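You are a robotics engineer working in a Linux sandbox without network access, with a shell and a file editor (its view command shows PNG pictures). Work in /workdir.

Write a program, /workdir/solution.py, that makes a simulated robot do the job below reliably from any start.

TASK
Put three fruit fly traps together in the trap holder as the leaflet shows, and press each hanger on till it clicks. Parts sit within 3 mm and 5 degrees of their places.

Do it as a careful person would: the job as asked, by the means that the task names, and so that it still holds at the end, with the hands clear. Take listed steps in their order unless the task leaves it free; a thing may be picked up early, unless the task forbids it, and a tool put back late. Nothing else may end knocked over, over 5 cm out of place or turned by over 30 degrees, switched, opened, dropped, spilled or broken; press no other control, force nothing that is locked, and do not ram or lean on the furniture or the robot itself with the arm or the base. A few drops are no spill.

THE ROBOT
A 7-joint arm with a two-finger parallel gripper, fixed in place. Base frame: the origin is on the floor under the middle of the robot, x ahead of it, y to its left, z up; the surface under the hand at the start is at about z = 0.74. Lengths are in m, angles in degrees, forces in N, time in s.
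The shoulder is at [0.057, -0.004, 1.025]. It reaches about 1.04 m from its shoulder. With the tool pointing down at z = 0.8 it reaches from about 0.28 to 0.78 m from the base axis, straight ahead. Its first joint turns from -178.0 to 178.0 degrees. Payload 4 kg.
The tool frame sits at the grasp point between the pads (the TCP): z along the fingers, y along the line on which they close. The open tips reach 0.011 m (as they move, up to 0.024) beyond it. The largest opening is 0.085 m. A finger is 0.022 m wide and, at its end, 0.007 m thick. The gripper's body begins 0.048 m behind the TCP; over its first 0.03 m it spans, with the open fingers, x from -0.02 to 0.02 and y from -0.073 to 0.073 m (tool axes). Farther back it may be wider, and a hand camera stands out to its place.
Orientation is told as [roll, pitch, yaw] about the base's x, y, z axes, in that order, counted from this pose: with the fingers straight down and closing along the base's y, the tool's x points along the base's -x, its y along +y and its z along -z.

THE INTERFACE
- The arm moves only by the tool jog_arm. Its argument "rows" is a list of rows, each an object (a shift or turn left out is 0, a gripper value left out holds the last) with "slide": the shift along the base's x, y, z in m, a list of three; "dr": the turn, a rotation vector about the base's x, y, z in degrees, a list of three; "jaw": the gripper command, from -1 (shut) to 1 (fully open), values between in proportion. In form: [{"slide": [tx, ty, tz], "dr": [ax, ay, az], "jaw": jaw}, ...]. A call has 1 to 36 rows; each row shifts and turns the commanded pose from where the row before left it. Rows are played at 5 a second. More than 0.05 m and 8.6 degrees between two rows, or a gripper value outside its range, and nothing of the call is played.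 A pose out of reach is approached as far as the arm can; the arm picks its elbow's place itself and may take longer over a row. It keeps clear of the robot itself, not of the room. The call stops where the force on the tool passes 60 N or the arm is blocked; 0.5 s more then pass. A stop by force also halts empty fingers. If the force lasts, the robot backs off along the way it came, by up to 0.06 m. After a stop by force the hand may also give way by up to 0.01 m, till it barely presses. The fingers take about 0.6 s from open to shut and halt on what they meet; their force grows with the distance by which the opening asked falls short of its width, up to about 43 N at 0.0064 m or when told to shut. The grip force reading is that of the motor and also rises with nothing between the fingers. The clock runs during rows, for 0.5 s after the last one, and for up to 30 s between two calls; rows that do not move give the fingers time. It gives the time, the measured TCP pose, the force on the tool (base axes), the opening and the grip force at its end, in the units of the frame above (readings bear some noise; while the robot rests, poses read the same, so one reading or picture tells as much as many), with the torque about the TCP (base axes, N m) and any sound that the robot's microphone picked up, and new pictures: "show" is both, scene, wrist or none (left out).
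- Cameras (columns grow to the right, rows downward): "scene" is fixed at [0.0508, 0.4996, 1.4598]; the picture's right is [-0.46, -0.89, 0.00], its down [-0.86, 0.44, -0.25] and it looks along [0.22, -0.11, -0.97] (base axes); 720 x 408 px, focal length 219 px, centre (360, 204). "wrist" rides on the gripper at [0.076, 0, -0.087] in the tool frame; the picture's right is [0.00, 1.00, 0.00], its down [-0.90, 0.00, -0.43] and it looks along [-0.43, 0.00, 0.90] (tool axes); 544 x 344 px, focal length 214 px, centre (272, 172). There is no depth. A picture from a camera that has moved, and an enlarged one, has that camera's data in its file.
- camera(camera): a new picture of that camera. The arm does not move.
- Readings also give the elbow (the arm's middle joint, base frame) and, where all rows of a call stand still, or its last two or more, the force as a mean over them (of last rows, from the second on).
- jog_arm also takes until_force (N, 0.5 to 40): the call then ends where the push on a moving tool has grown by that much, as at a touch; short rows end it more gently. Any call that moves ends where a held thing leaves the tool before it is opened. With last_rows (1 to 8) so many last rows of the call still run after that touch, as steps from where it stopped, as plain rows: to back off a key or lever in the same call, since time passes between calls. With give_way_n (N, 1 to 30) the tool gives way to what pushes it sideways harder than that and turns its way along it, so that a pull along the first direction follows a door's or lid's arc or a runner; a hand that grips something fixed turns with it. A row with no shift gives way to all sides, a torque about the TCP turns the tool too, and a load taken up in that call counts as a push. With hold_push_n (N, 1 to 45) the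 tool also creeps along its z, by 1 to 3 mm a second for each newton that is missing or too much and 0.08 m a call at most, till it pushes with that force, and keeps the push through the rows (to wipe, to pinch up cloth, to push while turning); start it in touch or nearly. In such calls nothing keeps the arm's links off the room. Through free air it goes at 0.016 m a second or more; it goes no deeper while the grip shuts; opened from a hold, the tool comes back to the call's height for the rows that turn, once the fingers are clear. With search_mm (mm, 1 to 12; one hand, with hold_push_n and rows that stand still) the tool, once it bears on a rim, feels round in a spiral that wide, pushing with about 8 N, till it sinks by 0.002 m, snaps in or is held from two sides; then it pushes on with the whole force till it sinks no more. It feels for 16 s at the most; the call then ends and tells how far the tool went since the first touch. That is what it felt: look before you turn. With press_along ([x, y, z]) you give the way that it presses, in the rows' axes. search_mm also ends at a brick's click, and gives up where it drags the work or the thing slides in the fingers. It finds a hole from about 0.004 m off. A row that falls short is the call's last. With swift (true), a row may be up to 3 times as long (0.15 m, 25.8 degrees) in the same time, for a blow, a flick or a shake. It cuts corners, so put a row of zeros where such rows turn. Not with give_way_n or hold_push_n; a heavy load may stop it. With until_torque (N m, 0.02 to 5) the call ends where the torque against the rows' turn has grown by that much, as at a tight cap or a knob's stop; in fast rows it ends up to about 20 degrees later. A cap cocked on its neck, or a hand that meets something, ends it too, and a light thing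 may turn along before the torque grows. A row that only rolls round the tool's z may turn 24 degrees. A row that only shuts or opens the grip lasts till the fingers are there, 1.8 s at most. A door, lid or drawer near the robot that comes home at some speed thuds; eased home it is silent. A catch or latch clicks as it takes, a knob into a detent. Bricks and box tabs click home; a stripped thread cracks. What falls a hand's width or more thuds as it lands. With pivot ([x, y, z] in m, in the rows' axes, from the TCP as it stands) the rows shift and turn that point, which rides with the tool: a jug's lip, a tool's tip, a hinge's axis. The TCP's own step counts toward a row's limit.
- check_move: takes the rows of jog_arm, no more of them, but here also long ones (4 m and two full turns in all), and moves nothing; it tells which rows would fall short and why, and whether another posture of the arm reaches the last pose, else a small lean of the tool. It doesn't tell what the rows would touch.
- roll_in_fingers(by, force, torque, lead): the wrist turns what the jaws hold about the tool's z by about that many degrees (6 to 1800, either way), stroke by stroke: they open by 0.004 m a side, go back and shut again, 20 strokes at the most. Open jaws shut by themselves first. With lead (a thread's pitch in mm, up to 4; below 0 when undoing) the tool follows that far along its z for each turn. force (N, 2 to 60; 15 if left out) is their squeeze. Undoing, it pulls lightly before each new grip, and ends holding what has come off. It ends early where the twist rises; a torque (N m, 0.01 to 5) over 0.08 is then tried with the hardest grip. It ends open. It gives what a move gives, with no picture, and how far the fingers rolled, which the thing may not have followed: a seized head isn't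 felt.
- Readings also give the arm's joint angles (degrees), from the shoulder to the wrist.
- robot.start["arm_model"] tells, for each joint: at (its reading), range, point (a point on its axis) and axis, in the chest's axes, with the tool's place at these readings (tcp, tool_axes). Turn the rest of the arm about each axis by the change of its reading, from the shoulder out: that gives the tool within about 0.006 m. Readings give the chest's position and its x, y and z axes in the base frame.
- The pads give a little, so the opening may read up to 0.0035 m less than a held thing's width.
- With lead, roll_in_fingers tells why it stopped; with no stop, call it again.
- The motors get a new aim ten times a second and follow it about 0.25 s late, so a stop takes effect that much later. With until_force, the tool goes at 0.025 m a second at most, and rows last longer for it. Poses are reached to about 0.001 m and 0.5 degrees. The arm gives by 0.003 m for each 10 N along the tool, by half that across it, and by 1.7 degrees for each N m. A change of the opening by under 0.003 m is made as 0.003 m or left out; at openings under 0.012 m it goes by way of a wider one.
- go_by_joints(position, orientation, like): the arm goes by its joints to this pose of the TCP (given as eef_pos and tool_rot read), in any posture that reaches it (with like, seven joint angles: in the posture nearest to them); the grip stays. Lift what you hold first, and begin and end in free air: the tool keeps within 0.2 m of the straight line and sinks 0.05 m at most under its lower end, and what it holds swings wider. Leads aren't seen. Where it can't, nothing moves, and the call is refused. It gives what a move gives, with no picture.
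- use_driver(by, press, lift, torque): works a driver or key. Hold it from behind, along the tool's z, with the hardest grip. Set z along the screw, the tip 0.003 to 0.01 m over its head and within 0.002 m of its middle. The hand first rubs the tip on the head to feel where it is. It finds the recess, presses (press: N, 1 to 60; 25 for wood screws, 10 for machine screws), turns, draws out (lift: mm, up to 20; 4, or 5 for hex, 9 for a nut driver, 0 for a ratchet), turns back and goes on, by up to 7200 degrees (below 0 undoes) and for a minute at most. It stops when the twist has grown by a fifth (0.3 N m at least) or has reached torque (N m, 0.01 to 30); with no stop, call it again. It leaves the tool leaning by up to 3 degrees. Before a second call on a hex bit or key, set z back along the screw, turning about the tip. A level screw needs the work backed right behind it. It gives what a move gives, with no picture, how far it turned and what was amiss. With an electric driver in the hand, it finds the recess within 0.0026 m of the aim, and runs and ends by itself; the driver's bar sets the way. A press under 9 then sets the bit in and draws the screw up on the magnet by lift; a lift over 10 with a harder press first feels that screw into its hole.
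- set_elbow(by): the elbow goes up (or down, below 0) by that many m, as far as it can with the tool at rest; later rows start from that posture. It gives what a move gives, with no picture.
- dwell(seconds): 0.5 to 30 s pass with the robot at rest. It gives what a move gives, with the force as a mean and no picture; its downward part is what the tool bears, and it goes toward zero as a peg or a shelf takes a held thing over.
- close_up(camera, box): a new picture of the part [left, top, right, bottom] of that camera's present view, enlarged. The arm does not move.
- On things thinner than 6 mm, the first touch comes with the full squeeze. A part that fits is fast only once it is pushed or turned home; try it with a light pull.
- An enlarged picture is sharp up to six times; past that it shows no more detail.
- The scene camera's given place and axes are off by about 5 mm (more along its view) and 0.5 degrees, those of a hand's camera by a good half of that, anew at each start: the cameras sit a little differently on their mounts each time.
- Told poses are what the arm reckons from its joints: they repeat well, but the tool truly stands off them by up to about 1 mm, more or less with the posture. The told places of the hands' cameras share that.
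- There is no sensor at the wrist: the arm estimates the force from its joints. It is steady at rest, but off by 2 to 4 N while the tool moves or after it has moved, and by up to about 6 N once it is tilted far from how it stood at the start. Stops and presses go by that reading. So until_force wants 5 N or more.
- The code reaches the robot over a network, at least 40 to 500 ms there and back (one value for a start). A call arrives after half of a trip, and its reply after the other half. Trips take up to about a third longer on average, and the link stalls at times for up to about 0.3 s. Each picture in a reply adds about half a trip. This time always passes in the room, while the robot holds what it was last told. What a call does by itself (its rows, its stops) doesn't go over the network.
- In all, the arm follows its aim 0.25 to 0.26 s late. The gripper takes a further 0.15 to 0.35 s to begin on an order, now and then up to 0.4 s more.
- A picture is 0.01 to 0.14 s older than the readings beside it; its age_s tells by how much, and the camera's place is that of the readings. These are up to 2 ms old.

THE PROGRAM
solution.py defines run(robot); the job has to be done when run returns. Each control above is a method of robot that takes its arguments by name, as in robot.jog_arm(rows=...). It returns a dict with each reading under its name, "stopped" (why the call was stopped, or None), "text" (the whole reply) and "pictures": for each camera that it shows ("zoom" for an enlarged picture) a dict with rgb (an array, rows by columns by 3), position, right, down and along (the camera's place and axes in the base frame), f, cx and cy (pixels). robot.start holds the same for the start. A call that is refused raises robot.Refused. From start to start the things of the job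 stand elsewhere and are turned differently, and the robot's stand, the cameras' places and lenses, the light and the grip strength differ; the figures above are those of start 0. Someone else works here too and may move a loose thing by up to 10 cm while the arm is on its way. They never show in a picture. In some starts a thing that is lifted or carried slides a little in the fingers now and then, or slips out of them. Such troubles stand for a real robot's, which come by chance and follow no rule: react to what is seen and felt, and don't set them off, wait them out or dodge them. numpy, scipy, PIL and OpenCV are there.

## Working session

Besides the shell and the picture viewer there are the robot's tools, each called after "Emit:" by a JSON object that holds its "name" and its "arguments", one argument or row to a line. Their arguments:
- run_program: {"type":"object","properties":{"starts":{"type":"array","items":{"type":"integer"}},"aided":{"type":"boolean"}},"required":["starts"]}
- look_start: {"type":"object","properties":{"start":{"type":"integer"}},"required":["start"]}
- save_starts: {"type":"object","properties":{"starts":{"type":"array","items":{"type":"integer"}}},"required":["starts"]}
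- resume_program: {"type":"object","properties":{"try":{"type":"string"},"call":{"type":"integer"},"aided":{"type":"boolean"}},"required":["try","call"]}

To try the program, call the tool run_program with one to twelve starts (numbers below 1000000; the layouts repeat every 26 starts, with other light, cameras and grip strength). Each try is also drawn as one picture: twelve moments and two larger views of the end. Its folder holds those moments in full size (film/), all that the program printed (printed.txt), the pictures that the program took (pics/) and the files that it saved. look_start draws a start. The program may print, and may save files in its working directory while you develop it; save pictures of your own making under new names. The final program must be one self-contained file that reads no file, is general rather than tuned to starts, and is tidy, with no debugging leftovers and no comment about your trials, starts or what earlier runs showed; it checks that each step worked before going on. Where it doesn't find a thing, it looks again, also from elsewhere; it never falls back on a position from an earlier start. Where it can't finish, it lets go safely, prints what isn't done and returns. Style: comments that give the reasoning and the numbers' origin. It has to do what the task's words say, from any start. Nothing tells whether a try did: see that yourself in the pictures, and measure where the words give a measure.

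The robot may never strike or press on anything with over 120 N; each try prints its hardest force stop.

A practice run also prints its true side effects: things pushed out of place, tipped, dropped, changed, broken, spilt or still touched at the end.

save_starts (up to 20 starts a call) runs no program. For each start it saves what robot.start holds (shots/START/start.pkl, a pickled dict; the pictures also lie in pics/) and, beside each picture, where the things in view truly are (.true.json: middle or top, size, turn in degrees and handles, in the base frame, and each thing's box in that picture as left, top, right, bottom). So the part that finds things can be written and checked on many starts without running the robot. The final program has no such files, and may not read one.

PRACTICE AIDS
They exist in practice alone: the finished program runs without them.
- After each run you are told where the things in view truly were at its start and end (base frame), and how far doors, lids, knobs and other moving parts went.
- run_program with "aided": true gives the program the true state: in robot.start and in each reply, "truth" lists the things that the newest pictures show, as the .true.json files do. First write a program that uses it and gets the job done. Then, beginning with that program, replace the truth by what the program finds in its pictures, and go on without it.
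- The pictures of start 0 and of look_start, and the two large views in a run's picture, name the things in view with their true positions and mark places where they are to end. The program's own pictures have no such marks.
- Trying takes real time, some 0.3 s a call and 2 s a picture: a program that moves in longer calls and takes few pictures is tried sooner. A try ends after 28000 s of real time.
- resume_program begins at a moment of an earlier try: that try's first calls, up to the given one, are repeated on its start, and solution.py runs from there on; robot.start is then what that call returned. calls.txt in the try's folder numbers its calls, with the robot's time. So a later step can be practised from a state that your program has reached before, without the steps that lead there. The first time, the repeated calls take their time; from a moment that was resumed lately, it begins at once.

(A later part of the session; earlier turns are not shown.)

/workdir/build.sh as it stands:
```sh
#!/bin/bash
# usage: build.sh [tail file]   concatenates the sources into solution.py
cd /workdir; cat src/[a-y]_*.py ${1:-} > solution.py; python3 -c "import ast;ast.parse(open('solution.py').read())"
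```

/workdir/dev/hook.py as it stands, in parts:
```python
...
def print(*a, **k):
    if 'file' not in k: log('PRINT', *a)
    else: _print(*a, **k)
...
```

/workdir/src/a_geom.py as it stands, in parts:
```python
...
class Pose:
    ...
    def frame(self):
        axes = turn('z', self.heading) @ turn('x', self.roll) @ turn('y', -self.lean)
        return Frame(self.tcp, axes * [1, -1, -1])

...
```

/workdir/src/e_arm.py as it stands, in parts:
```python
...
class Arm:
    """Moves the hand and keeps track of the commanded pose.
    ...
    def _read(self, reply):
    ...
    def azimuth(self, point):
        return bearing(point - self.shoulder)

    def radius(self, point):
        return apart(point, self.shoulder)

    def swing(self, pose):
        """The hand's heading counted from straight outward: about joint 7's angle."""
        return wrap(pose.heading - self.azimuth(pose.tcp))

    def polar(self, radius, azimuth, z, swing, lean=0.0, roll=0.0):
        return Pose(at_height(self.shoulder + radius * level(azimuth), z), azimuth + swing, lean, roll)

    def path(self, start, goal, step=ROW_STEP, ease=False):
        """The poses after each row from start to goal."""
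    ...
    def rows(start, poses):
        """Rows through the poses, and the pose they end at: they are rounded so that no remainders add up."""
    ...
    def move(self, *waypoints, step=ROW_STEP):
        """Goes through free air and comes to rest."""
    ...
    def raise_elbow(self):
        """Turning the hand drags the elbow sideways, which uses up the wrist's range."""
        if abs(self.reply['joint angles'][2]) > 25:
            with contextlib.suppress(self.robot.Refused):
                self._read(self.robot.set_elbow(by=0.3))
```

```bash
cd /workdir && for s in 6 29 37 1; do echo "== $s"; awk '/out of reach/{exit} {print}' runs/025_start$s/log.txt | grep -E 'grip |route|survey$' | tail -9 | sed -E 's/ c[0-9.]+ b0//; s/ pl14//; s/ cpu.*//' | cut -c1-170; done; grep -c 'out of reach' runs/024*/texts.txt runs/016*/texts.txt 2>/dev/null
```

```text
== 6
[426] #179 grip dome at[26.5  1.1  2.9] tilt0 p0 tw0 h62.5 i0 take(sw-22 l0 r0) leave(sw-21 l0) to[ 0.1 -0.   5.1] tilt0
[438]   route z0.99 r0.53>0.53>0.38>0.38 z0.98
[461] #194 grip dome at[ 26.8 -10.9   2.9] tilt0 p0 tw0 h62.5 i0 take(sw-15 l0 r0) leave(sw-7 l0) to[12.5  0.   5.1] tilt0
[472]   route z0.87 r0.43>0.43>0.38>0.38 z0.98
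[510] #211 survey
[590] #231 grip hanger at[ 34.2 -26.5   1.1] tilt90 p50 tw0 h7.5 i2 take(sw-22 l-40 r0) leave(sw-31 l50) to[ 50.  -22.    0.4] tilt0
[602]   route z0.79 r0.37>0.37>0.50>0.50 z0.81
[623] #245 grip hanger at[ 49.7 -22.    1. ] tilt0 p0 tw0 h2.5 i0 take(sw-46 l0 r0) leave(sw-110 l0) to[-12.4   0.   13. ] tilt0
[636]   route z0.93 r0.51>0.51>0.44>0.44 z0.92
== 29
[581] #230 survey
[647] #251 grip hanger at[ 42.5 -14.1   1. ] tilt0 p10 tw0 h3.5 i0 take(sw71 l10 r0) leave(sw71 l10) to[-12.4   0.   13. ] tilt0
[659]   route z0.81 r0.60>0.54>0.54>0.61 z0.93
[721] #284 grip hanger at[ 6.6 -9.4  1.1] tilt90 p90 tw90 h17.5 i5 take(sw13 l15 r-0) leave(sw-48 l-15) to[  5.3 -15.3   1.1] tilt90
[740]   route z0.79 r0.55>0.55>0.48>0.48 z0.81
[770] #298 grip hanger at[  6.3 -15.9   1.1] tilt90 p-40 tw0 h6.5 i2 take(sw41 l50 r0) leave(sw39 l-40) to[ -6.  -22.    0.4] tilt0
[784]   route z0.79 r0.48>0.48>0.46>0.46 z0.81
[813] #315 grip hanger at[ -6.1 -22.    1. ] tilt0 p0 tw0 h2.5 i0 take(sw-2 l0 r0) leave(sw82 l0) to[ 0.  0. 13.] tilt0
[826]   route z0.79 r0.45>0.45>0.47>0.58 z0.92
== 37
[750]   route z0.87 r0.60>0.47>0.47>0.50 z0.98
[788] #315 grip dome at[-13.6 -14.8   4.1] tilt129 c1.16 b1 p-90 tw0 h19.5 i9 take(sw-21 l39 r0) leave(sw-76 l0) to[-18.  -18.    4.1] tilt90
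[805] #320 survey
[955] #363 grip dome at[-13.9 -14.7   4.1] tilt129 p-90 tw0 h72.5 i5 take(sw-21 l39 r0) leave(sw-82 l0) to[-18.  -18.    4.1] tilt90
[968]   route z0.83 r0.45>0.45>0.46>0.46 z0.84
[984] #376 grip dome at[-20.  -20.    4.1] tilt90 p-50 tw0 h66.5 i2 take(sw-83 l40 r0) leave(sw-82 l-50) to[-28. -20.   0.] tilt0
[997]   route z0.86 r0.46>0.46>0.52>0.52 z0.86
[1016] #390 grip dome at[-28.  -20.    2.9] tilt0 p0 tw0 h62.5 i0 take(sw-54 l0 r-0) leave(sw-53 l0) to[12.4 -0.1  5.1] tilt0
[1027]   route z0.87 r0.52>0.47>0.47>0.50 z0.98
== 1
[2726] #835 survey
[2819] #858 grip dome at[-19.5 -18.5   4. ] tilt128 c1.55 b1 p-90 tw0 h19.5 i9 take(sw133 l38 r0) leave(sw64 l0) to[-22.9 -18.    4.1] tilt90
[2837] #863 survey
[2987] #902 grip dome at[-19.6 -18.4   4. ] tilt130 c2.39 b1 p-90 tw0 h19.5 i9 take(sw101 l50 r-33) leave(sw64 l0) to[-22.9 -18.    4.1] tilt90
[3006] #907 survey
[3158] #947 grip dome at[-19.8 -18.5   4.1] tilt130 c2.50 b1 p110 tw0 h19.5 i4 take(sw-78 l-29 r33) leave(sw-117 l20) to[-22.9 -18.    4.1] tilt90
[3176] #952 survey
[3277] #976 grip dome at[-19.8 -18.4   4.1] tilt129 c2.85 b1 p140 tw0 h27.5 i2 take(sw-15 l1 r-33) leave(sw66 l50) to[-17.1 -18.    4.1] tilt90
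[3296] #981 survey
runs/024_start2/texts.txt:0
runs/024_start36/texts.txt:0
runs/024_start4/texts.txt:0
runs/024_start52/texts.txt:0
runs/024_start60/texts.txt:0
runs/016_start10/texts.txt:0
runs/016_start11/texts.txt:0
runs/016_start2/texts.txt:0
runs/016_start3/texts.txt:0
runs/016_start4/texts.txt:0
runs/016_start5/texts.txt:0
runs/016_start8/texts.txt:0
```

```bash
cd /workdir && cat > dev/t_flip.py <<'E'


def run(robot):
    arm = Arm(robot)
    def show(tag):
        p = arm.pose
        print(f"{tag} t{arm.reply['time_s']} r{arm.radius(p.tcp):.2f} az{arm.azimuth(p.tcp):.0f} z{p.tcp[2]:.2f} sw{arm.swing(p):.0f} l{p.lean:.0f}", arm.reply['joint angles'], 'elbow z', arm.reply['elbow'][2])
    def go(*a):
        try: arm.move(arm.polar(*a))
        except Mishap as m: print('MISHAP', m)
        show('  go')
    def joints(pose, like):
        rot = Rotation.from_matrix(pose.frame.axes * [-1, 1, -1]).as_euler('xyz', degrees=True)
        try:
            arm._read(robot.go_by_joints(position=pose.tcp.tolist(), orientation=rot.tolist(), like=like)); arm.aim = arm.pose; show('JOINTS ' + str(arm.reply['stopped'])); return True
        except robot.Refused as r: print('REFUSED', r)
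    def flip(side):
        go(.5, 0, 1.0, 0); arm.raise_elbow(); show('elbow')
        go(.5, 0, .96, 0, 60); go(.5, 0, .96, 70 * side, 60); go(.5, 0, 1.0, 70 * side, 0); arm.raise_elbow(); show('elbow')
    flip(1)
    joints(arm.pose, [0, 30, 0, 70, 0, 80, arm.swing(arm.pose)]) or joints(arm.polar(.55, 0, 1.0, 0, 35), [0, 30, 0, 100, 0, 15, 0])
    flip(-1)
    joints(arm.polar(.55, 0, 1.0, 0, 35), [0, 30, 0, 100, 0, 15, 0])
    flip(1)
    go(.5, 0, 1.0, -60); go(.5, 0, 1.0, -130); 
    joints(arm.polar(.55, 0, 1.0, 0, 35), [0, 30, 0, 100, 0, 15, 0])
    flip(-1)
    go(.5, 0, 1.0, 60); go(.5, 0, 1.0, 130); 
    joints(arm.polar(.45, 0, 1.06, 0, 0), [0, 30, 0, 70, 0, 80, 0])
E
./build.sh dev/t_flip.py
```

```text
(no output)
```

Emit:
{"name": "run_program", "arguments": {
  "starts": [10]
}}

```text
start 10: the program ran to its end; ended at 121 s after 27 calls; force stops 0; side effects: none; picture: runs/026_start10/film.png
truly, at the start (base frame, m): trap bowl middle [0.697, 0.254, 0.804], turned -154.0 degrees; lure cage middle [0.43, -0.103, 0.751], turned 31.0 degrees; lure plug middle [0.669, 0.139, 0.756], turned -60.0 degrees; trap dome middle [0.541, -0.337, 0.779], turned 26.0 degrees; trap bowl middle [0.548, 0.411, 0.804], turned 17.0 degrees; lure cage middle [0.664, -0.026, 0.751], turned 71.0 degrees; lure plug middle [0.362, -0.047, 0.756], turned 7.0 degrees; trap dome middle [0.438, -0.454, 0.779], turned -173.0 degrees; trap bowl middle [0.369, 0.156, 0.804], turned 95.0 degrees; lure cage middle [0.639, 0.066, 0.751], turned 97.0 degrees; lure plug middle [0.437, 0.03, 0.756], turned -22.0 degrees; trap dome middle [0.401, -0.251, 0.779], turned 42.0 degrees; trap hanger middle [0.603, -0.077, 0.752], turned 64.0 degrees; trap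 hanger middle [0.365, -0.109, 0.751], turned -34.0 degrees; trap hanger middle [0.658, -0.418, 0.751], turned 115.0 degrees
truly, at the end (base frame, m): trap bowl middle [0.697, 0.254, 0.804], turned -154.0 degrees; lure cage middle [0.43, -0.103, 0.751], turned 31.0 degrees; lure plug middle [0.669, 0.139, 0.756], turned -60.0 degrees; trap dome middle [0.541, -0.337, 0.779], turned 26.0 degrees; trap bowl middle [0.548, 0.411, 0.804], turned 17.0 degrees; lure cage middle [0.664, -0.026, 0.751], turned 71.0 degrees; lure plug middle [0.362, -0.047, 0.756], turned 7.0 degrees; trap dome middle [0.438, -0.454, 0.779], turned -173.0 degrees; trap bowl middle [0.369, 0.156, 0.804], turned 95.0 degrees; lure cage middle [0.639, 0.066, 0.751], turned 97.0 degrees; lure plug middle [0.437, 0.03, 0.756], turned -22.0 degrees; trap dome middle [0.401, -0.251, 0.779], turned 42.0 degrees; trap hanger middle [0.603, -0.077, 0.752], turned 64.0 degrees; trap hanger middle [0.365, -0.109, 0.751], turned -34.0 degrees; trap hanger middle [0.658, -0.418, 0.751], turned 115.0 degrees; leaflet middle [0.821, -0.104, 0.873], turned -93.0 degrees
 z1.00 sw0 l0 [3.1, 27.3, 6.2, 79.1, -3.2, 73.5, 3.6] elbow z 1.3978
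  go t37.3 r0.50 az-0 z0.96 sw0 l60 [-12.8, 21.8, -14.6, 144.5, -4.7, -46.2, 7.7] elbow z 1.4158
  go t40.7 r0.50 az0 z0.96 sw-70 l60 [27.5, 39.9, -6.1, 98.9, -115.9, -78.2, 40.6] elbow z 1.3478
  go t43.5 r0.50 az-0 z1.00 sw-69 l0 [-17.6, 30.6, -28.6, 77.9, -165.3, -75.2, 99.0] elbow z 1.389
elbow t44.7 r0.50 az-0 z1.00 sw-69 l0 [-11.7, 29.0, -18.4, 78.2, -170.7, -74.3, 103.4] elbow z 1.394
JOINTS None t54.7 r0.55 az0 z1.00 sw-0 l35 [-8.4, 15.5, -9.4, 109.2, 6.7, 20.6, -5.5] elbow z 1.4311
  go t56.9 r0.50 az0 z1.00 sw0 l0 [-6.5, 28.2, -9.5, 78.2, 4.7, 74.0, -3.1] elbow z 1.3959
elbow t56.9 r0.50 az0 z1.00 sw0 l0 [-6.5, 28.2, -9.5, 78.2, 4.7, 74.0, -3.1] elbow z 1.3959
  go t60.1 r0.50 az-0 z0.96 sw0 l60 [5.9, 20.5, 9.1, 144.7, 5.3, -45.2, -5.1] elbow z 1.4189
  go t63.5 r0.50 az0 z0.96 sw70 l60 [-30.8, 39.7, 2.3, 98.2, 118.3, -76.9, -41.8] elbow z 1.348
  go t66.3 r0.50 az0 z1.00 sw70 l0 [14.8, 28.5, 25.2, 79.4, 167.6, -74.8, -99.2] elbow z 1.393
elbow t67.4 r0.50 az-0 z1.00 sw70 l0 [14.8, 28.5, 25.1, 79.4, 167.6, -74.8, -99.2] elbow z 1.393
MISHAP a free move ended early: out of reach
  go t71.5 r0.50 az-0 z1.00 sw-49 l-0 [36.2, 69.1, 115.8, 80.3, 108.6, -117.5, -175.4] elbow z 1.1701
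MISHAP a free move ended early: out of reach
  go t72.5 r0.50 az-0 z1.00 sw-49 l-0 [36.1, 69.0, 115.8, 80.6, 108.8, -117.4, -175.6] elbow z 1.171
JOINTS None t85.7 r0.55 az-0 z1.00 sw0 l35 [-10.7, 15.8, -12.3, 108.8, 9.5, 21.1, -7.6] elbow z 1.4298
  go t87.8 r0.50 az-0 z1.00 sw-0 l-0 [-8.3, 28.3, -12.6, 78.4, 6.3, 73.9, -4.9] elbow z 1.3961
elbow t87.8 r0.50 az-0 z1.00 sw-0 l-0 [-8.3, 28.3, -12.6, 78.4, 6.3, 73.9, -4.9] elbow z 1.3961
  go t91.1 r0.50 az0 z0.96 sw-0 l60 [6.3, 20.7, 9.5, 144.9, 5.4, -45.6, -5.9] elbow z 1.418
  go t94.7 r0.50 az0 z0.96 sw-70 l60 [40.4, 39.7, 13.7, 99.6, -124.4, -68.4, 45.9] elbow z 1.3469
  go t97.5 r0.50 az0 z1.00 sw-70 l0 [-8.6, 28.2, -13.3, 78.9, -173.3, -73.5, 104.7] elbow z 1.3959
elbow t97.5 r0.50 az0 z1.00 sw-70 l0 [-8.6, 28.2, -13.3, 78.9, -173.3, -73.5, 104.7] elbow z 1.3959
MISHAP a free move ended early: out of reach
  go t101.7 r0.50 az0 z1.00 sw48 l0 [-32.4, 72.1, -114.9, 77.8, -104.1, -117.1, 175.7] elbow z 1.159
MISHAP a free move ended early: out of reach
  go t102.6 r0.50 az0 z1.00 sw49 l0 [-32.3, 72.5, -115.8, 79.0, -103.4, -117.4, 175.1] elbow z 1.1571
JOINTS None t120.9 r0.45 az-0 z1.06 sw0 l-0 [-8.2, 19.5, -10.9, 80.5, 3.7, 80.4, -2.7] elbow z 1.4218
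```

```bash
cd /workdir; cat $(ls -d runs/*_start10 | tail -1)/printed.txt
```

```text
  go t5.8 r0.50 az0 z1.00 sw-0 l-0 [-22.3, 32.6, -37.5, 77.5, 19.7, 76.6, -15.5] elbow z 1.381
elbow t7.6 r0.50 az0 z1.00 sw-0 l-0 [-6.2, 28.1, -9.0, 78.3, 4.4, 74.0, -3.2] elbow z 1.396
  go t10.9 r0.50 az-0 z0.96 sw0 l60 [3.4, 20.2, 6.3, 144.6, 4.9, -44.6, -4.1] elbow z 1.419
  go t14.3 r0.50 az0 z0.96 sw70 l60 [-32.7, 39.8, -0.4, 98.2, 119.5, -75.7, -42.6] elbow z 1.3479
  go t17.1 r0.50 az0 z1.00 sw70 l-0 [13.0, 28.0, 21.8, 79.4, 169.7, -74.4, -100.8] elbow z 1.3951
elbow t17.1 r0.50 az0 z1.00 sw70 l-0 [13.0, 28.0, 21.8, 79.4, 169.7, -74.4, -100.8] elbow z 1.3951
JOINTS None t31.1 r0.50 az0 z1.00 sw70 l-0 [-6.0, 27.9, -9.0, 78.6, 4.7, 73.8, 66.4] elbow z 1.3969
  go t34.1 r0.50 az0 z1.00 sw0 l0 [3.1, 27.3, 6.2, 79.1, -3.2, 73.5, 3.6] elbow z 1.3978
elbow t34.1 r0.50 az0 z1.00 sw0 l0 [3.1, 27.3, 6.2, 79.1, -3.2, 73.5, 3.6] elbow z 1.3978
  go t37.3 r0.50 az-0 z0.96 sw0 l60 [-12.8, 21.8, -14.6, 144.5, -4.7, -46.2, 7.7] elbow z 1.4158
  go t40.7 r0.50 az0 z0.96 sw-70 l60 [27.5, 39.9, -6.1, 98.9, -115.9, -78.2, 40.6] elbow z 1.3478
  go t43.5 r0.50 az-0 z1.00 sw-69 l0 [-17.6, 30.6, -28.6, 77.9, -165.3, -75.2, 99.0] elbow z 1.389
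elbow t44.7 r0.50 az-0 z1.00 sw-69 l0 [-11.7, 29.0, -18.4, 78.2, -170.7, -74.3, 103.4] elbow z 1.394
JOINTS None t54.7 r0.55 az0 z1.00 sw-0 l35 [-8.4, 15.5, -9.4, 109.2, 6.7, 20.6, -5.5] elbow z 1.4311
  go t56.9 r0.50 az0 z1.00 sw0 l0 [-6.5, 28.2, -9.5, 78.2, 4.7, 74.0, -3.1] elbow z 1.3959
elbow t56.9 r0.50 az0 z1.00 sw0 l0 [-6.5, 28.2, -9.5, 78.2, 4.7, 74.0, -3.1] elbow z 1.3959
  go t60.1 r0.50 az-0 z0.96 sw0 l60 [5.9, 20.5, 9.1, 144.7, 5.3, -45.2, -5.1] elbow z 1.4189
  go t63.5 r0.50 az0 z0.96 sw70 l60 [-30.8, 39.7, 2.3, 98.2, 118.3, -76.9, -41.8] elbow z 1.348
  go t66.3 r0.50 az0 z1.00 sw70 l0 [14.8, 28.5, 25.2, 79.4, 167.6, -74.8, -99.2] elbow z 1.393
elbow t67.4 r0.50 az-0 z1.00 sw70 l0 [14.8, 28.5, 25.1, 79.4, 167.6, -74.8, -99.2] elbow z 1.393
MISHAP a free move ended early: out of reach
  go t71.5 r0.50 az-0 z1.00 sw-49 l-0 [36.2, 69.1, 115.8, 80.3, 108.6, -117.5, -175.4] elbow z 1.1701
MISHAP a free move ended early: out of reach
  go t72.5 r0.50 az-0 z1.00 sw-49 l-0 [36.1, 69.0, 115.8, 80.6, 108.8, -117.4, -175.6] elbow z 1.171
JOINTS None t85.7 r0.55 az-0 z1.00 sw0 l35 [-10.7, 15.8, -12.3, 108.8, 9.5, 21.1, -7.6] elbow z 1.4298
  go t87.8 r0.50 az-0 z1.00 sw-0 l-0 [-8.3, 28.3, -12.6, 78.4, 6.3, 73.9, -4.9] elbow z 1.3961
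elbow t87.8 r0.50 az-0 z1.00 sw-0 l-0 [-8.3, 28.3, -12.6, 78.4, 6.3, 73.9, -4.9] elbow z 1.3961
  go t91.1 r0.50 az0 z0.96 sw-0 l60 [6.3, 20.7, 9.5, 144.9, 5.4, -45.6, -5.9] elbow z 1.418
  go t94.7 r0.50 az0 z0.96 sw-70 l60 [40.4, 39.7, 13.7, 99.6, -124.4, -68.4, 45.9] elbow z 1.3469
  go t97.5 r0.50 az0 z1.00 sw-70 l0 [-8.6, 28.2, -13.3, 78.9, -173.3, -73.5, 104.7] elbow z 1.3959
elbow t97.5 r0.50 az0 z1.00 sw-70 l0 [-8.6, 28.2, -13.3, 78.9, -173.3, -73.5, 104.7] elbow z 1.3959
MISHAP a free move ended early: out of reach
  go t101.7 r0.50 az0 z1.00 sw48 l0 [-32.4, 72.1, -114.9, 77.8, -104.1, -117.1, 175.7] elbow z 1.159
MISHAP a free move ended early: out of reach
  go t102.6 r0.50 az0 z1.00 sw49 l0 [-32.3, 72.5, -115.8, 79.0, -103.4, -117.4, 175.1] elbow z 1.1571
JOINTS None t120.9 r0.45 az-0 z1.06 sw0 l-0 [-8.2, 19.5, -10.9, 80.5, 3.7, 80.4, -2.7] elbow z 1.4218
```

```bash
cd /workdir && grep -rl check_move --include=*.py . | head; cat > dev/t_flip.py <<'E'


def run(robot):
    import time
    arm = Arm(robot)
    def show(tag):
        p = arm.pose
        print(f"{tag} t{arm.reply['time_s']} r{arm.radius(p.tcp):.2f} az{arm.azimuth(p.tcp):.0f} z{p.tcp[2]:.2f} sw{arm.swing(p):.0f} l{p.lean:.0f}", arm.reply['joint angles'], 'elbow z', arm.reply['elbow'][2])
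    def check(*a):
        poses = arm.path(arm.aim, arm.polar(*a)); t0 = time.time()
        r = robot.check_move(rows=arm.rows(arm.aim, poses)[0]); print('CHECK', len(poses), f'{time.time() - t0:.1f}s', {k: v for k, v in r.items()})
    def go(*a):
        check(*a)
        try: arm.move(arm.polar(*a))
        except Mishap as m: print('MISHAP', m)
        show('  go')
    go(.5, 0, 1.0, 0); arm.raise_elbow(); show('elbow')
    go(.5, 0, .96, 0, 60); go(.5, 0, .96, 70, 60); go(.5, 0, 1.0, 70, 0); check(.5, 0, 1.0, -10); check(.5, 0, 1.0, -30);  go(.5, 0, 1.0, -100)
    go(.5, 0, 1.0, 50); print(arm.reply['text']); go(.42, 0, 1.08, 50)
E
./build.sh dev/t_flip.py
```

```text
./runs/014_start6/solution.py
./runs/015_start0/solution.py
./runs/010_start5/solution.py
./runs/014_start5/solution.py
./runs/010_start6/solution.py
./runs/014_start8/solution.py
./runs/010_start10/solution.py
./runs/010_start2/solution.py
./runs/011_start0/solution.py
./runs/008_start12/solution.py
```

Emit:
{"name": "run_program", "arguments": {
  "starts": [10]
}}

```text
start 10: the program ran to its end; ended at 27 s after 17 calls; force stops 0; side effects: none; picture: runs/027_start10/film.png
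truly, at the start (base frame, m): trap bowl middle [0.697, 0.254, 0.804], turned -154.0 degrees; lure cage middle [0.43, -0.103, 0.751], turned 31.0 degrees; lure plug middle [0.669, 0.139, 0.756], turned -60.0 degrees; trap dome middle [0.541, -0.337, 0.779], turned 26.0 degrees; trap bowl middle [0.548, 0.411, 0.804], turned 17.0 degrees; lure cage middle [0.664, -0.026, 0.751], turned 71.0 degrees; lure plug middle [0.362, -0.047, 0.756], turned 7.0 degrees; trap dome middle [0.438, -0.454, 0.779], turned -173.0 degrees; trap bowl middle [0.369, 0.156, 0.804], turned 95.0 degrees; lure cage middle [0.639, 0.066, 0.751], turned 97.0 degrees; lure plug middle [0.437, 0.03, 0.756], turned -22.0 degrees; trap dome middle [0.401, -0.251, 0.779], turned 42.0 degrees; trap hanger middle [0.603, -0.077, 0.752], turned 64.0 degrees; trap hanger middle [0.365, -0.109, 0.751], turned -34.0 degrees; trap hanger middle [0.658, -0.418, 0.751], turned 115.0 degrees
truly, at the end (base frame, m): trap bowl middle [0.697, 0.254, 0.804], turned -154.0 degrees; lure cage middle [0.43, -0.103, 0.751], turned 31.0 degrees; lure plug middle [0.669, 0.139, 0.756], turned -60.0 degrees; trap dome middle [0.541, -0.337, 0.779], turned 26.0 degrees; trap bowl middle [0.548, 0.411, 0.804], turned 17.0 degrees; lure cage middle [0.664, -0.026, 0.751], turned 71.0 degrees; lure plug middle [0.362, -0.047, 0.756], turned 7.0 degrees; trap dome middle [0.438, -0.454, 0.779], turned -173.0 degrees; trap bowl middle [0.369, 0.156, 0.804], turned 95.0 degrees; lure cage middle [0.639, 0.066, 0.751], turned 97.0 degrees; lure plug middle [0.437, 0.03, 0.756], turned -22.0 degrees; trap dome middle [0.401, -0.251, 0.779], turned 42.0 degrees; trap hanger middle [0.603, -0.077, 0.752], turned 64.0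 degrees; trap hanger middle [0.365, -0.109, 0.751], turned -34.0 degrees; trap hanger middle [0.658, -0.418, 0.751], turned 115.0 degrees; leaflet middle [0.821, -0.104, 0.873], turned -93.0 degrees
': 'every row is in reach', 'every row is in reach': '', 'pictures': {}}
  go t5.9 r0.50 az0 z1.00 sw0 l-0 [-22.5, 32.5, -37.7, 77.7, 19.8, 76.4, -15.3] elbow z 1.382
elbow t7.7 r0.50 az0 z1.00 sw0 l0 [-5.9, 28.0, -8.5, 78.5, 4.2, 73.9, -2.7] elbow z 1.397
CHECK 8 0.3s {'stopped': None, 'text': 'every row is in reach', 'every row is in reach': '', 'pictures': {}}
  go t11.0 r0.50 az-0 z0.96 sw0 l60 [2.6, 20.3, 5.3, 144.8, 4.2, -45.1, -3.5] elbow z 1.419
CHECK 9 0.9s {'stopped': None, 'text': 'every row is in reach', 'every row is in reach': '', 'pictures': {}}
  go t14.5 r0.50 az-0 z0.96 sw70 l60 [-33.1, 39.6, -1.1, 98.5, 119.6, -75.0, -42.5] elbow z 1.349
CHECK 8 0.3s {'stopped': None, 'text': 'every row is in reach', 'every row is in reach': '', 'pictures': {}}
  go t17.4 r0.50 az0 z1.00 sw70 l0 [13.1, 28.0, 22.0, 79.6, 169.4, -74.2, -100.7] elbow z 1.3948
CHECK 11 0.9s {'stopped': None, 'text': 'every row is in reach', 'every row is in reach': '', 'pictures': {}}
CHECK 13 0.3s {'stopped': None, 'text': 'every row is in reach', 'every row is in reach': '', 'pictures': {}}
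CHECK 22 0.8s {'stopped': None, 'text': 'would fall short: row 16, 17, 18, 19, 20, 21, 22 (row 16: joint 6, 7 at its end (1 is at the shoulder); short by 0.002 m and 4.0 degrees; another posture of the arm reaches the last pose)', 'would fall short': 'row 16, 17, 18, 19, 20, 21, 22 (row 16: joint 6, 7 at its end (1 is at the shoulder); short by 0.002 m and 4.0 degrees; another posture of the arm reaches the last pose)', 'pictures': {}}
MISHAP a free move ended early: out of reach
  go t21.8 r0.50 az-0 z1.00 sw-49 l0 [36.3, 69.3, 116.1, 80.6, 108.6, -117.5, -175.3] elbow z 1.1682
CHECK 13 0.3s {'stopped': None, 'text': 'every row is in reach', 'every row is in reach': '', 'pictures': {}}
  go t25.6 r0.50 az-0 z1.00 sw50 l0 [39.5, 49.1, 86.2, 80.3, 130.7, -93.7, -89.6] elbow z 1.296
time_s: 25.6
eef_pos: [0.5562, -0.0046, 1.0007]
tool_rot: [-0.2, 0.2, -130.3]
force: [1.0, -0.2, -0.2]
moment: [0.12, 0.2, -0.01]
opening: 0.0851
grip_force: 0.1
joint angles: [39.5, 49.1, 86.2, 80.3, 130.7, -93.7, -89.6]
elbow: [0.316, 0.196, 1.296]
joints allow a turn about the tool's z of: [90.0, -300.0]
chest position: [0.0001, 0.0, 1.0248]
chest axes: [[1.0, 0.0, 0.0], [0.0, 1.0, 0.0], [0.0, 0.0, 1.0]]
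CHECK 3 0.9s {'stopped': None, 'text': 'every row is in reach', 'every row is in reach': '', 'pictures': {}}
  go t27.4 r0.42 az-0 z1.08 sw50 l0 [50.4, 38.4, 96.2, 84.9, 141.4, -97.9, -88.6] elbow z 1.3509
```

```bash
cd /workdir; cat $(ls -d runs/*_start10 | tail -1)/printed.txt; grep -vE 'identify|route|  #' runs/025_start38/log.txt | sed -n '/\[52[0-9]\]/,$p' | cut -c1-190 | head -24; grep -vE 'route|  #' runs/025_start0/log.txt | sed -n '/\[3[4-9][0-9]\]/,$p' | cut -c1-190 | head -70
```

```text
CHECK 23 0.5s {'stopped': None, 'text': 'every row is in reach', 'every row is in reach': '', 'pictures': {}}
  go t5.9 r0.50 az0 z1.00 sw0 l-0 [-22.5, 32.5, -37.7, 77.7, 19.8, 76.4, -15.3] elbow z 1.382
elbow t7.7 r0.50 az0 z1.00 sw0 l0 [-5.9, 28.0, -8.5, 78.5, 4.2, 73.9, -2.7] elbow z 1.397
CHECK 8 0.3s {'stopped': None, 'text': 'every row is in reach', 'every row is in reach': '', 'pictures': {}}
  go t11.0 r0.50 az-0 z0.96 sw0 l60 [2.6, 20.3, 5.3, 144.8, 4.2, -45.1, -3.5] elbow z 1.419
CHECK 9 0.9s {'stopped': None, 'text': 'every row is in reach', 'every row is in reach': '', 'pictures': {}}
  go t14.5 r0.50 az-0 z0.96 sw70 l60 [-33.1, 39.6, -1.1, 98.5, 119.6, -75.0, -42.5] elbow z 1.349
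CHECK 8 0.3s {'stopped': None, 'text': 'every row is in reach', 'every row is in reach': '', 'pictures': {}}
  go t17.4 r0.50 az0 z1.00 sw70 l0 [13.1, 28.0, 22.0, 79.6, 169.4, -74.2, -100.7] elbow z 1.3948
CHECK 11 0.9s {'stopped': None, 'text': 'every row is in reach', 'every row is in reach': '', 'pictures': {}}
CHECK 13 0.3s {'stopped': None, 'text': 'every row is in reach', 'every row is in reach': '', 'pictures': {}}
CHECK 22 0.8s {'stopped': None, 'text': 'would fall short: row 16, 17, 18, 19, 20, 21, 22 (row 16: joint 6, 7 at its end (1 is at the shoulder); short by 0.002 m and 4.0 degrees; another posture of the arm reaches the last pose)', 'would fall short': 'row 16, 17, 18, 19, 20, 21, 22 (row 16: joint 6, 7 at its end (1 is at the shoulder); short by 0.002 m and 4.0 degrees; another posture of the arm reaches the last pose)', 'pictures': {}}
MISHAP a free move ended early: out of reach
  go t21.8 r0.50 az-0 z1.00 sw-49 l0 [36.3, 69.3, 116.1, 80.6, 108.6, -117.5, -175.3] elbow z 1.1682
CHECK 13 0.3s {'stopped': None, 'text': 'every row is in reach', 'every row is in reach': '', 'pictures': {}}
  go t25.6 r0.50 az-0 z1.00 sw50 l0 [39.5, 49.1, 86.2, 80.3, 130.7, -93.7, -89.6] elbow z 1.296
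time_s: 25.6
eef_pos: [0.5562, -0.0046, 1.0007]
tool_rot: [-0.2, 0.2, -130.3]
force: [1.0, -0.2, -0.2]
moment: [0.12, 0.2, -0.01]
opening: 0.0851
grip_force: 0.1
joint angles: [39.5, 49.1, 86.2, 80.3, 130.7, -93.7, -89.6]
elbow: [0.316, 0.196, 1.296]
joints allow a turn about the tool's z of: [90.0, -300.0]
chest position: [0.0001, 0.0, 1.0248]
chest axes: [[1.0, 0.0, 0.0], [0.0, 1.0, 0.0], [0.0, 0.0, 1.0]]
CHECK 3 0.9s {'stopped': None, 'text': 'every row is in reach', 'every row is in reach': '', 'pictures': {}}
  go t27.4 r0.42 az-0 z1.08 sw50 l0 [50.4, 38.4, 96.2, 84.9, 141.4, -97.9, -88.6] elbow z 1.3509
[527]   v59 gauge dome found [0.64, 0.64] moved[-0.3  0.  -0.2] 0.8deg o24.8 g33.9 err[0.3 0.7 0.7] tilt 1.0/0
[527]   v60 fit stem found 1.00 moved[ 0.9 -0.3  0. ] err[0.3 0.7 0.5] tilt 0.0/0
[532] PRINT Looking again, since a free move ended early: the held thing left the tool (injected).
[532] #207 free_hand holding False o0.0
[534] #208 survey
[625]   v72 admit dome found 0.64 moved[ 0.3 -0.6  5.3] err[  -0.3 -125.6    5.8] tilt 0.0/0
[628]   v73 admit dome found 0.47 moved[ 0.   0.4 -0.6] err[-134.3  123.    50.9] tilt 0.0/0
[645]   v74-77 LOCATE dome place[533.4 -98.6 926.9] q0.02 at[-0.1  0.2  5.6] okTrue err[  -2.8 -124.8  -23.9] tilt 20.1/0 cpu160
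[699]   v78-81 LOCATE dome place[346.8 -86.1 775. ] q0.52 at[ -0.1 -18.4   4.9] okTrue err[-1.2  0.8 -0.4] tilt 179.2/180 cpu131
[699] #254 surveyed; missing []
[738]   confirm dome True moved[ 0.2  0.9 -0. ] err[-0.2  1.1  0.4] tilt 0.0/0
[738] #258 grip dome at[24.6 13.6  2.9] tilt0 c0.67 b0 p10 tw0 pl14 h62.5 i0 take(sw44 l10 r0) leave(sw101 l10) to[-0.2 -0.   5.1] tilt0
[756]   v83 gauge dome found [0.68, 0.68] moved[-0.5 -0.8 -0.3] 0.3deg o24.8 g34.0 err[-1.1 -0.6 -0.2] tilt 0.4/0
[756]   v84 fit stem found 1.00 moved[ 0.8 -0.4 -0. ] err[-0.8  0.6  0.5] tilt 0.0/0
[771]   v85 admit dome found 0.67 moved[-0.3 -0.6 -0.3] err[-1.   0.4  0.2] tilt 0.0/0
[783]   v86 confirm dome found 0.74 moved[ 0.8 -1.2 -0.1] err[-1.1 -0.6 -0.5] tilt 179.0/180
[783]   confirm dome True moved[ 0.8 -1.2 -0.1] err[-1.1 -0.6 -0.5] tilt 179.0/180
[783] #274 grip dome at[  0.  -18.4   4.9] tilt179 c2.26 b1 p140 tw0 pl14 h31.5 i2 take(sw70 l-41 r-0) leave(sw50 l50) to[ 24.  -22.9   4.1] tilt90
[797] PRINT Looking again, since the jaws did not close on the dome as they should.
[797] #279 free_hand holding False o85.3
[797] #279 survey
[872]   v98 admit dome found 0.57 moved[0.5 0.7 5.4] err[  -0.8 -125.7    5.9] tilt 0.0/0
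[898]   v99-102 LOCATE dome place[356.  -99.4 789.2] q0.42 at[ -0.1 -18.6   4.3] okFalse err[-1.7  1.4 -6.3] tilt 179.2/180 cpu174
[898] #315 surveyed; missing []
[340]   v41 identify plug q0.87 at[-15.7  13.1] err[-0.9  0.8  0.1] tilt 0.0/0
[340]   confirm plug True moved[-1.1 -2.1  0.1] err[-0.9  0.8  0.1] tilt 0.0/0
[340] #148 grip plug at[-15.7  13.1   1.6] tilt0 c1.03 b0 p20 tw0 pl14 h17.5 i0 take(sw-19 l20 r0) leave(sw-87 l20) to[12.5 -0.2  6.7] tilt0
[356]   v42 gauge plug found [0.9, 0.92] moved[-0.1 -0.7 -0.4] 0.3deg o32.9 g42.9 err[ 0.  1. -0.] tilt 0.2/0
[356]   v43 fit stem found 1.00 moved[ 1.2 -0.4 -0. ] err[-0.1  1.4  0.5] tilt 0.0/0
[370]   v44 admit plug found 0.61 moved[-0.2 -0.7  0. ] err[-1.6  2.2  0. ] tilt 0.0/0
[370] PRINT Looking again, since the plug does not sit as it should.
[370] #161 free_hand holding False o47.5
[370] #161 survey
[412]   v51 identify plug q0.00 at[-18.6   1.3] err[-35.7  53.1 -62. ] tilt 0.0/0
[417]   v52 admit plug found 0.64 moved[-0.3 -0.2  0.1] err[-1.7  1.6  0.1] tilt 0.0/0
[435]   v53-56 LOCATE plug place[506.8 415.1 756. ] q0.70 at[12.6 -0.1  7.9] okTrue err[-0.1  1.4  0.8] tilt 0.4/0 cpu35
[435] #187 surveyed; missing []
[469]   v57 confirm plug found 0.86 moved[-0.1 -0.3  0. ] err[-0.3  1.1  0.8] tilt 0.3/0
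[469]   confirm plug True moved[-0.1 -0.3  0. ] err[-0.3  1.1  0.8] tilt 0.3/0
[469] #189 grip plug at[12.6 -0.1  7.9] tilt0 c0.41 b0 p0 tw0 pl14 h16.5 i0 take(sw48 l0 r-0) leave(sw48 l0) to[12.5 -0.2  6.7] tilt0
[481]   v58 gauge plug found [0.51, 0.54] moved[ 0.4  0.  -0.4] 0.3deg o32.9 g43.1 err[-1.6 -5.1  5.4] tilt 0.3/44
[481]   v59 fit stem found 0.26 moved[-0.   0.2 -0. ] err[ 33.6 -21.  -11.5] tilt 0.0/1
[484]   v60 gauge plug found [0.49, 0.57] moved[-0.5 -0.   0.1] 0.2deg o32.9 g42.4 err[-1.3 -5.9  5.3] tilt 0.2/44
[484]   v61 fit stem found 0.38 moved[-0.1  0.3 -0. ] err[ 33.5 -20.9 -11.5] tilt 0.0/1
[487]   v62 gauge plug found [0.49, 0.59] moved[13.2  0.2  4.3] 30.7deg o32.9 g43.2 err[-1.2 -0.9 -1.2] tilt 30.7/44
[487]   v63 fit stem found 0.43 moved[-0.1  0.4 -0. ] err[ 33.5 -20.8 -11.5] tilt 0.0/1
[490]   v64 gauge plug found [0.66, 0.53] moved[-0.1  0.1  0.7] 0.6deg o32.9 g42.7 err[-1.1 -1.2 -2. ] tilt 31.4/44
[490]   v65 fit stem found 0.35 moved[-0.5  0.4 -0. ] err[ 33.1 -20.7 -11.5] tilt 0.0/1
[493] PRINT Looking again, since a free move ended early: out of reach.
[493] #206 free_hand holding True o32.9
[499]   v66 gauge plug found [0.66, 0.56] moved[ 0.2 -0.  -0.2] 0.8deg o32.9 g42.7 err[-1.6 -0.9 -2.5] tilt 32.1/44
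[517] #214 survey
[558]   v73 identify plug q0.00 at[-7.9  6.2] err[ 74.7  13.  -62. ] tilt 0.0/0
[562]   v74 identify plug q0.00 at[7.7 6.4] err[ -4.8  80.1 -12. ] tilt 0.0/0
[566]   v75 admit plug found 0.43 moved[ 0.2 -0.3 -0. ] err[-17.1   0.6  50. ] tilt 0.0/0
[589]   v76-79 LOCATE plug place[530.2 400.4 756. ] q0.86 at[13.6  1.1  2.8] okTrue err[-0.3  0.8 -0.2] tilt 0.2/0 cpu32
[589] #241 surveyed; missing []
[622]   v80 confirm plug found 0.91 moved[-0.3 -0.4  0.4] err[-0.6  0.4  0.2] tilt 0.4/0
[622]   confirm plug True moved[-0.3 -0.4  0.4] err[-0.6  0.4  0.2] tilt 0.4/0
[622] #243 grip plug at[13.6  1.   2.8] tilt0 c0.83 b0 p0 tw0 pl14 h21.5 i0 take(sw79 l-0 r-0) leave(sw78 l0) to[12.5 -0.2  6.7] tilt0
[638]   v81 gauge plug found [0.97, 0.97] moved[-0.3 -0.7 -0.1] 0.2deg o32.4 g42.5 err[-0.9  0.4 -0.4] tilt 0.4/0
[638]   v82 fit stem found 0.06 moved[0.2 0.2 0. ] err[ 87.8 -89.    0.5] tilt 0.0/0
[642]   v83 gauge plug found [0.94, 0.95] moved[ 0. -0. -0.] 0.1deg o32.4 g43.1 err[-0.5  0.1  0.7] tilt 0.4/0
[642]   v84 fit stem found 0.40 moved[-0.1 -0.1  0. ] err[ 87.6 -89.2   0.5] tilt 0.0/0
[644]   v85 gauge plug found [0.94, 0.96] moved[ 0. -0. -0.] 0.0deg o32.4 g42.7 err[-0.5  0.1  0.7] tilt 0.4/0
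[644]   v86 fit stem found 0.46 moved[0.3 0.2 0. ] err[ 87.9 -88.9   0.5] tilt 0.0/0
[657]   v87 admit plug found 0.41 moved[-0.   0.1 -0.2] err[-7.4 -4.  49.8] tilt 0.0/0
[657] PRINT Looking again, since the plug does not sit as it should.
[657] #262 free_hand holding False o47.3
[657] #262 survey
[703]   v94 identify dome q0.42 at[ 50.1 -16.3] err[ 0.5 -0.7  0.3] tilt 0.0/0
[708]   v95 identify dome q0.32 at[22.  34.3] err[227.6 102.8   2. ] tilt 90.0/0
[714]   v96 identify dome q0.32 at[-10.5  19.6] err[-108.3  226.7    2. ] tilt 90.0/0
[718]   v97 identify dome q0.20 at[-3.6  7. ] err[-144.9   71.7    2. ] tilt 90.0/0
[725]   v98 identify dome q0.26 at[60.7 21.5] err[346.7 -52.3  -3.6] tilt 125.0/0
[732]   v99 identify plug q0.00 at[-7.9  6.4] err[ 75.7  14.5 -62. ] tilt 0.0/0
[735]   v100 identify plug q0.00 at[7.7 6.4] err[  6.1  75.4 -12. ] tilt 0.0/0
[739]   v101 admit plug found 0.39 moved[ 0.1  0.4 -0.1] err[-7.2 -5.7 49.9] tilt 0.0/0
[764]   v102-105 LOCATE plug place[519.6 406.7 756. ] q0.83 at[12.4  0.6  2.8] okTrue err[-0.8  1.2  0. ] tilt 179.8/0 cpu35
[796]   v106 admit dome found 0.63 moved[-0.9  0.2  5. ] err[-253.2   94.4   56.5] tilt 0.0/0
[799]   v107 admit dome found 0.61 moved[-0.8  0.2  5.4] err[-166.3    7.7   56.9] tilt 0.0/0
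[823]   v108-111 LOCATE dome place[667.2  14.7 775. ] q0.55 at[ 50.  -16.2   2.9] okTrue err[0.8 0.7 0.3] tilt 0.1/0 cpu182
[823] #315 surveyed; missing []
[860]   v112 identify dome q0.64 at[12.  11.1] err[-1.2  0.6  0.3] tilt 0.0/0
[860]   confirm dome True moved[-1.  -1.3 -0.2] err[-1.2  0.6  0.3] tilt 0.0/0
[860] #318 grip dome at[12.  11.1  2.9] tilt0 c0.54 b0 p10 tw0 pl14 h62.5 i0 take(sw32 l10 r0) leave(sw33 l10) to[ 12. -16.   0.] tilt0
[878]   v113 gauge dome found [0.67, 0.65] moved[-0.2 -0.4 -0.2] 0.3deg o24.7 g42.8 err[-1.1  0.9  0.8] tilt 0.2/0
[886] PRINT Leaving a step undone, since the hand cannot get at a plug.
[918]   v114 identify dome q0.54 at[ 12. -16.] err[-0.6  1.   0.6] tilt 0.0/0
[918]   confirm dome True moved[0.3 0.  0. ] err[-0.6  1.   0.5] tilt 0.0/0
[918] #330 grip dome at[ 12.  -16.    2.9] tilt0 c0.29 b0 p0 tw0 pl14 h62.5 i0 take(sw33 l-0 r0) leave(sw25 l0) to[-12.5   0.    5.1] tilt0
[935]   v115 gauge dome found [0.64, 0.73] moved[-0.9 -0.8  0.5] 0.2deg o24.7 g42.7 err[-1.8 -0.  -0.5] tilt 0.1/0
[935]   v116 fit stem found 0.78 moved[-0.   0.4 -0. ] err[ 0.7 -0.4  0.5] tilt 0.0/0
[950]   v117 admit dome found 0.75 moved[0.5 0.  0.2] err[-0.8  1.2  0.7] tilt 0.0/0
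```

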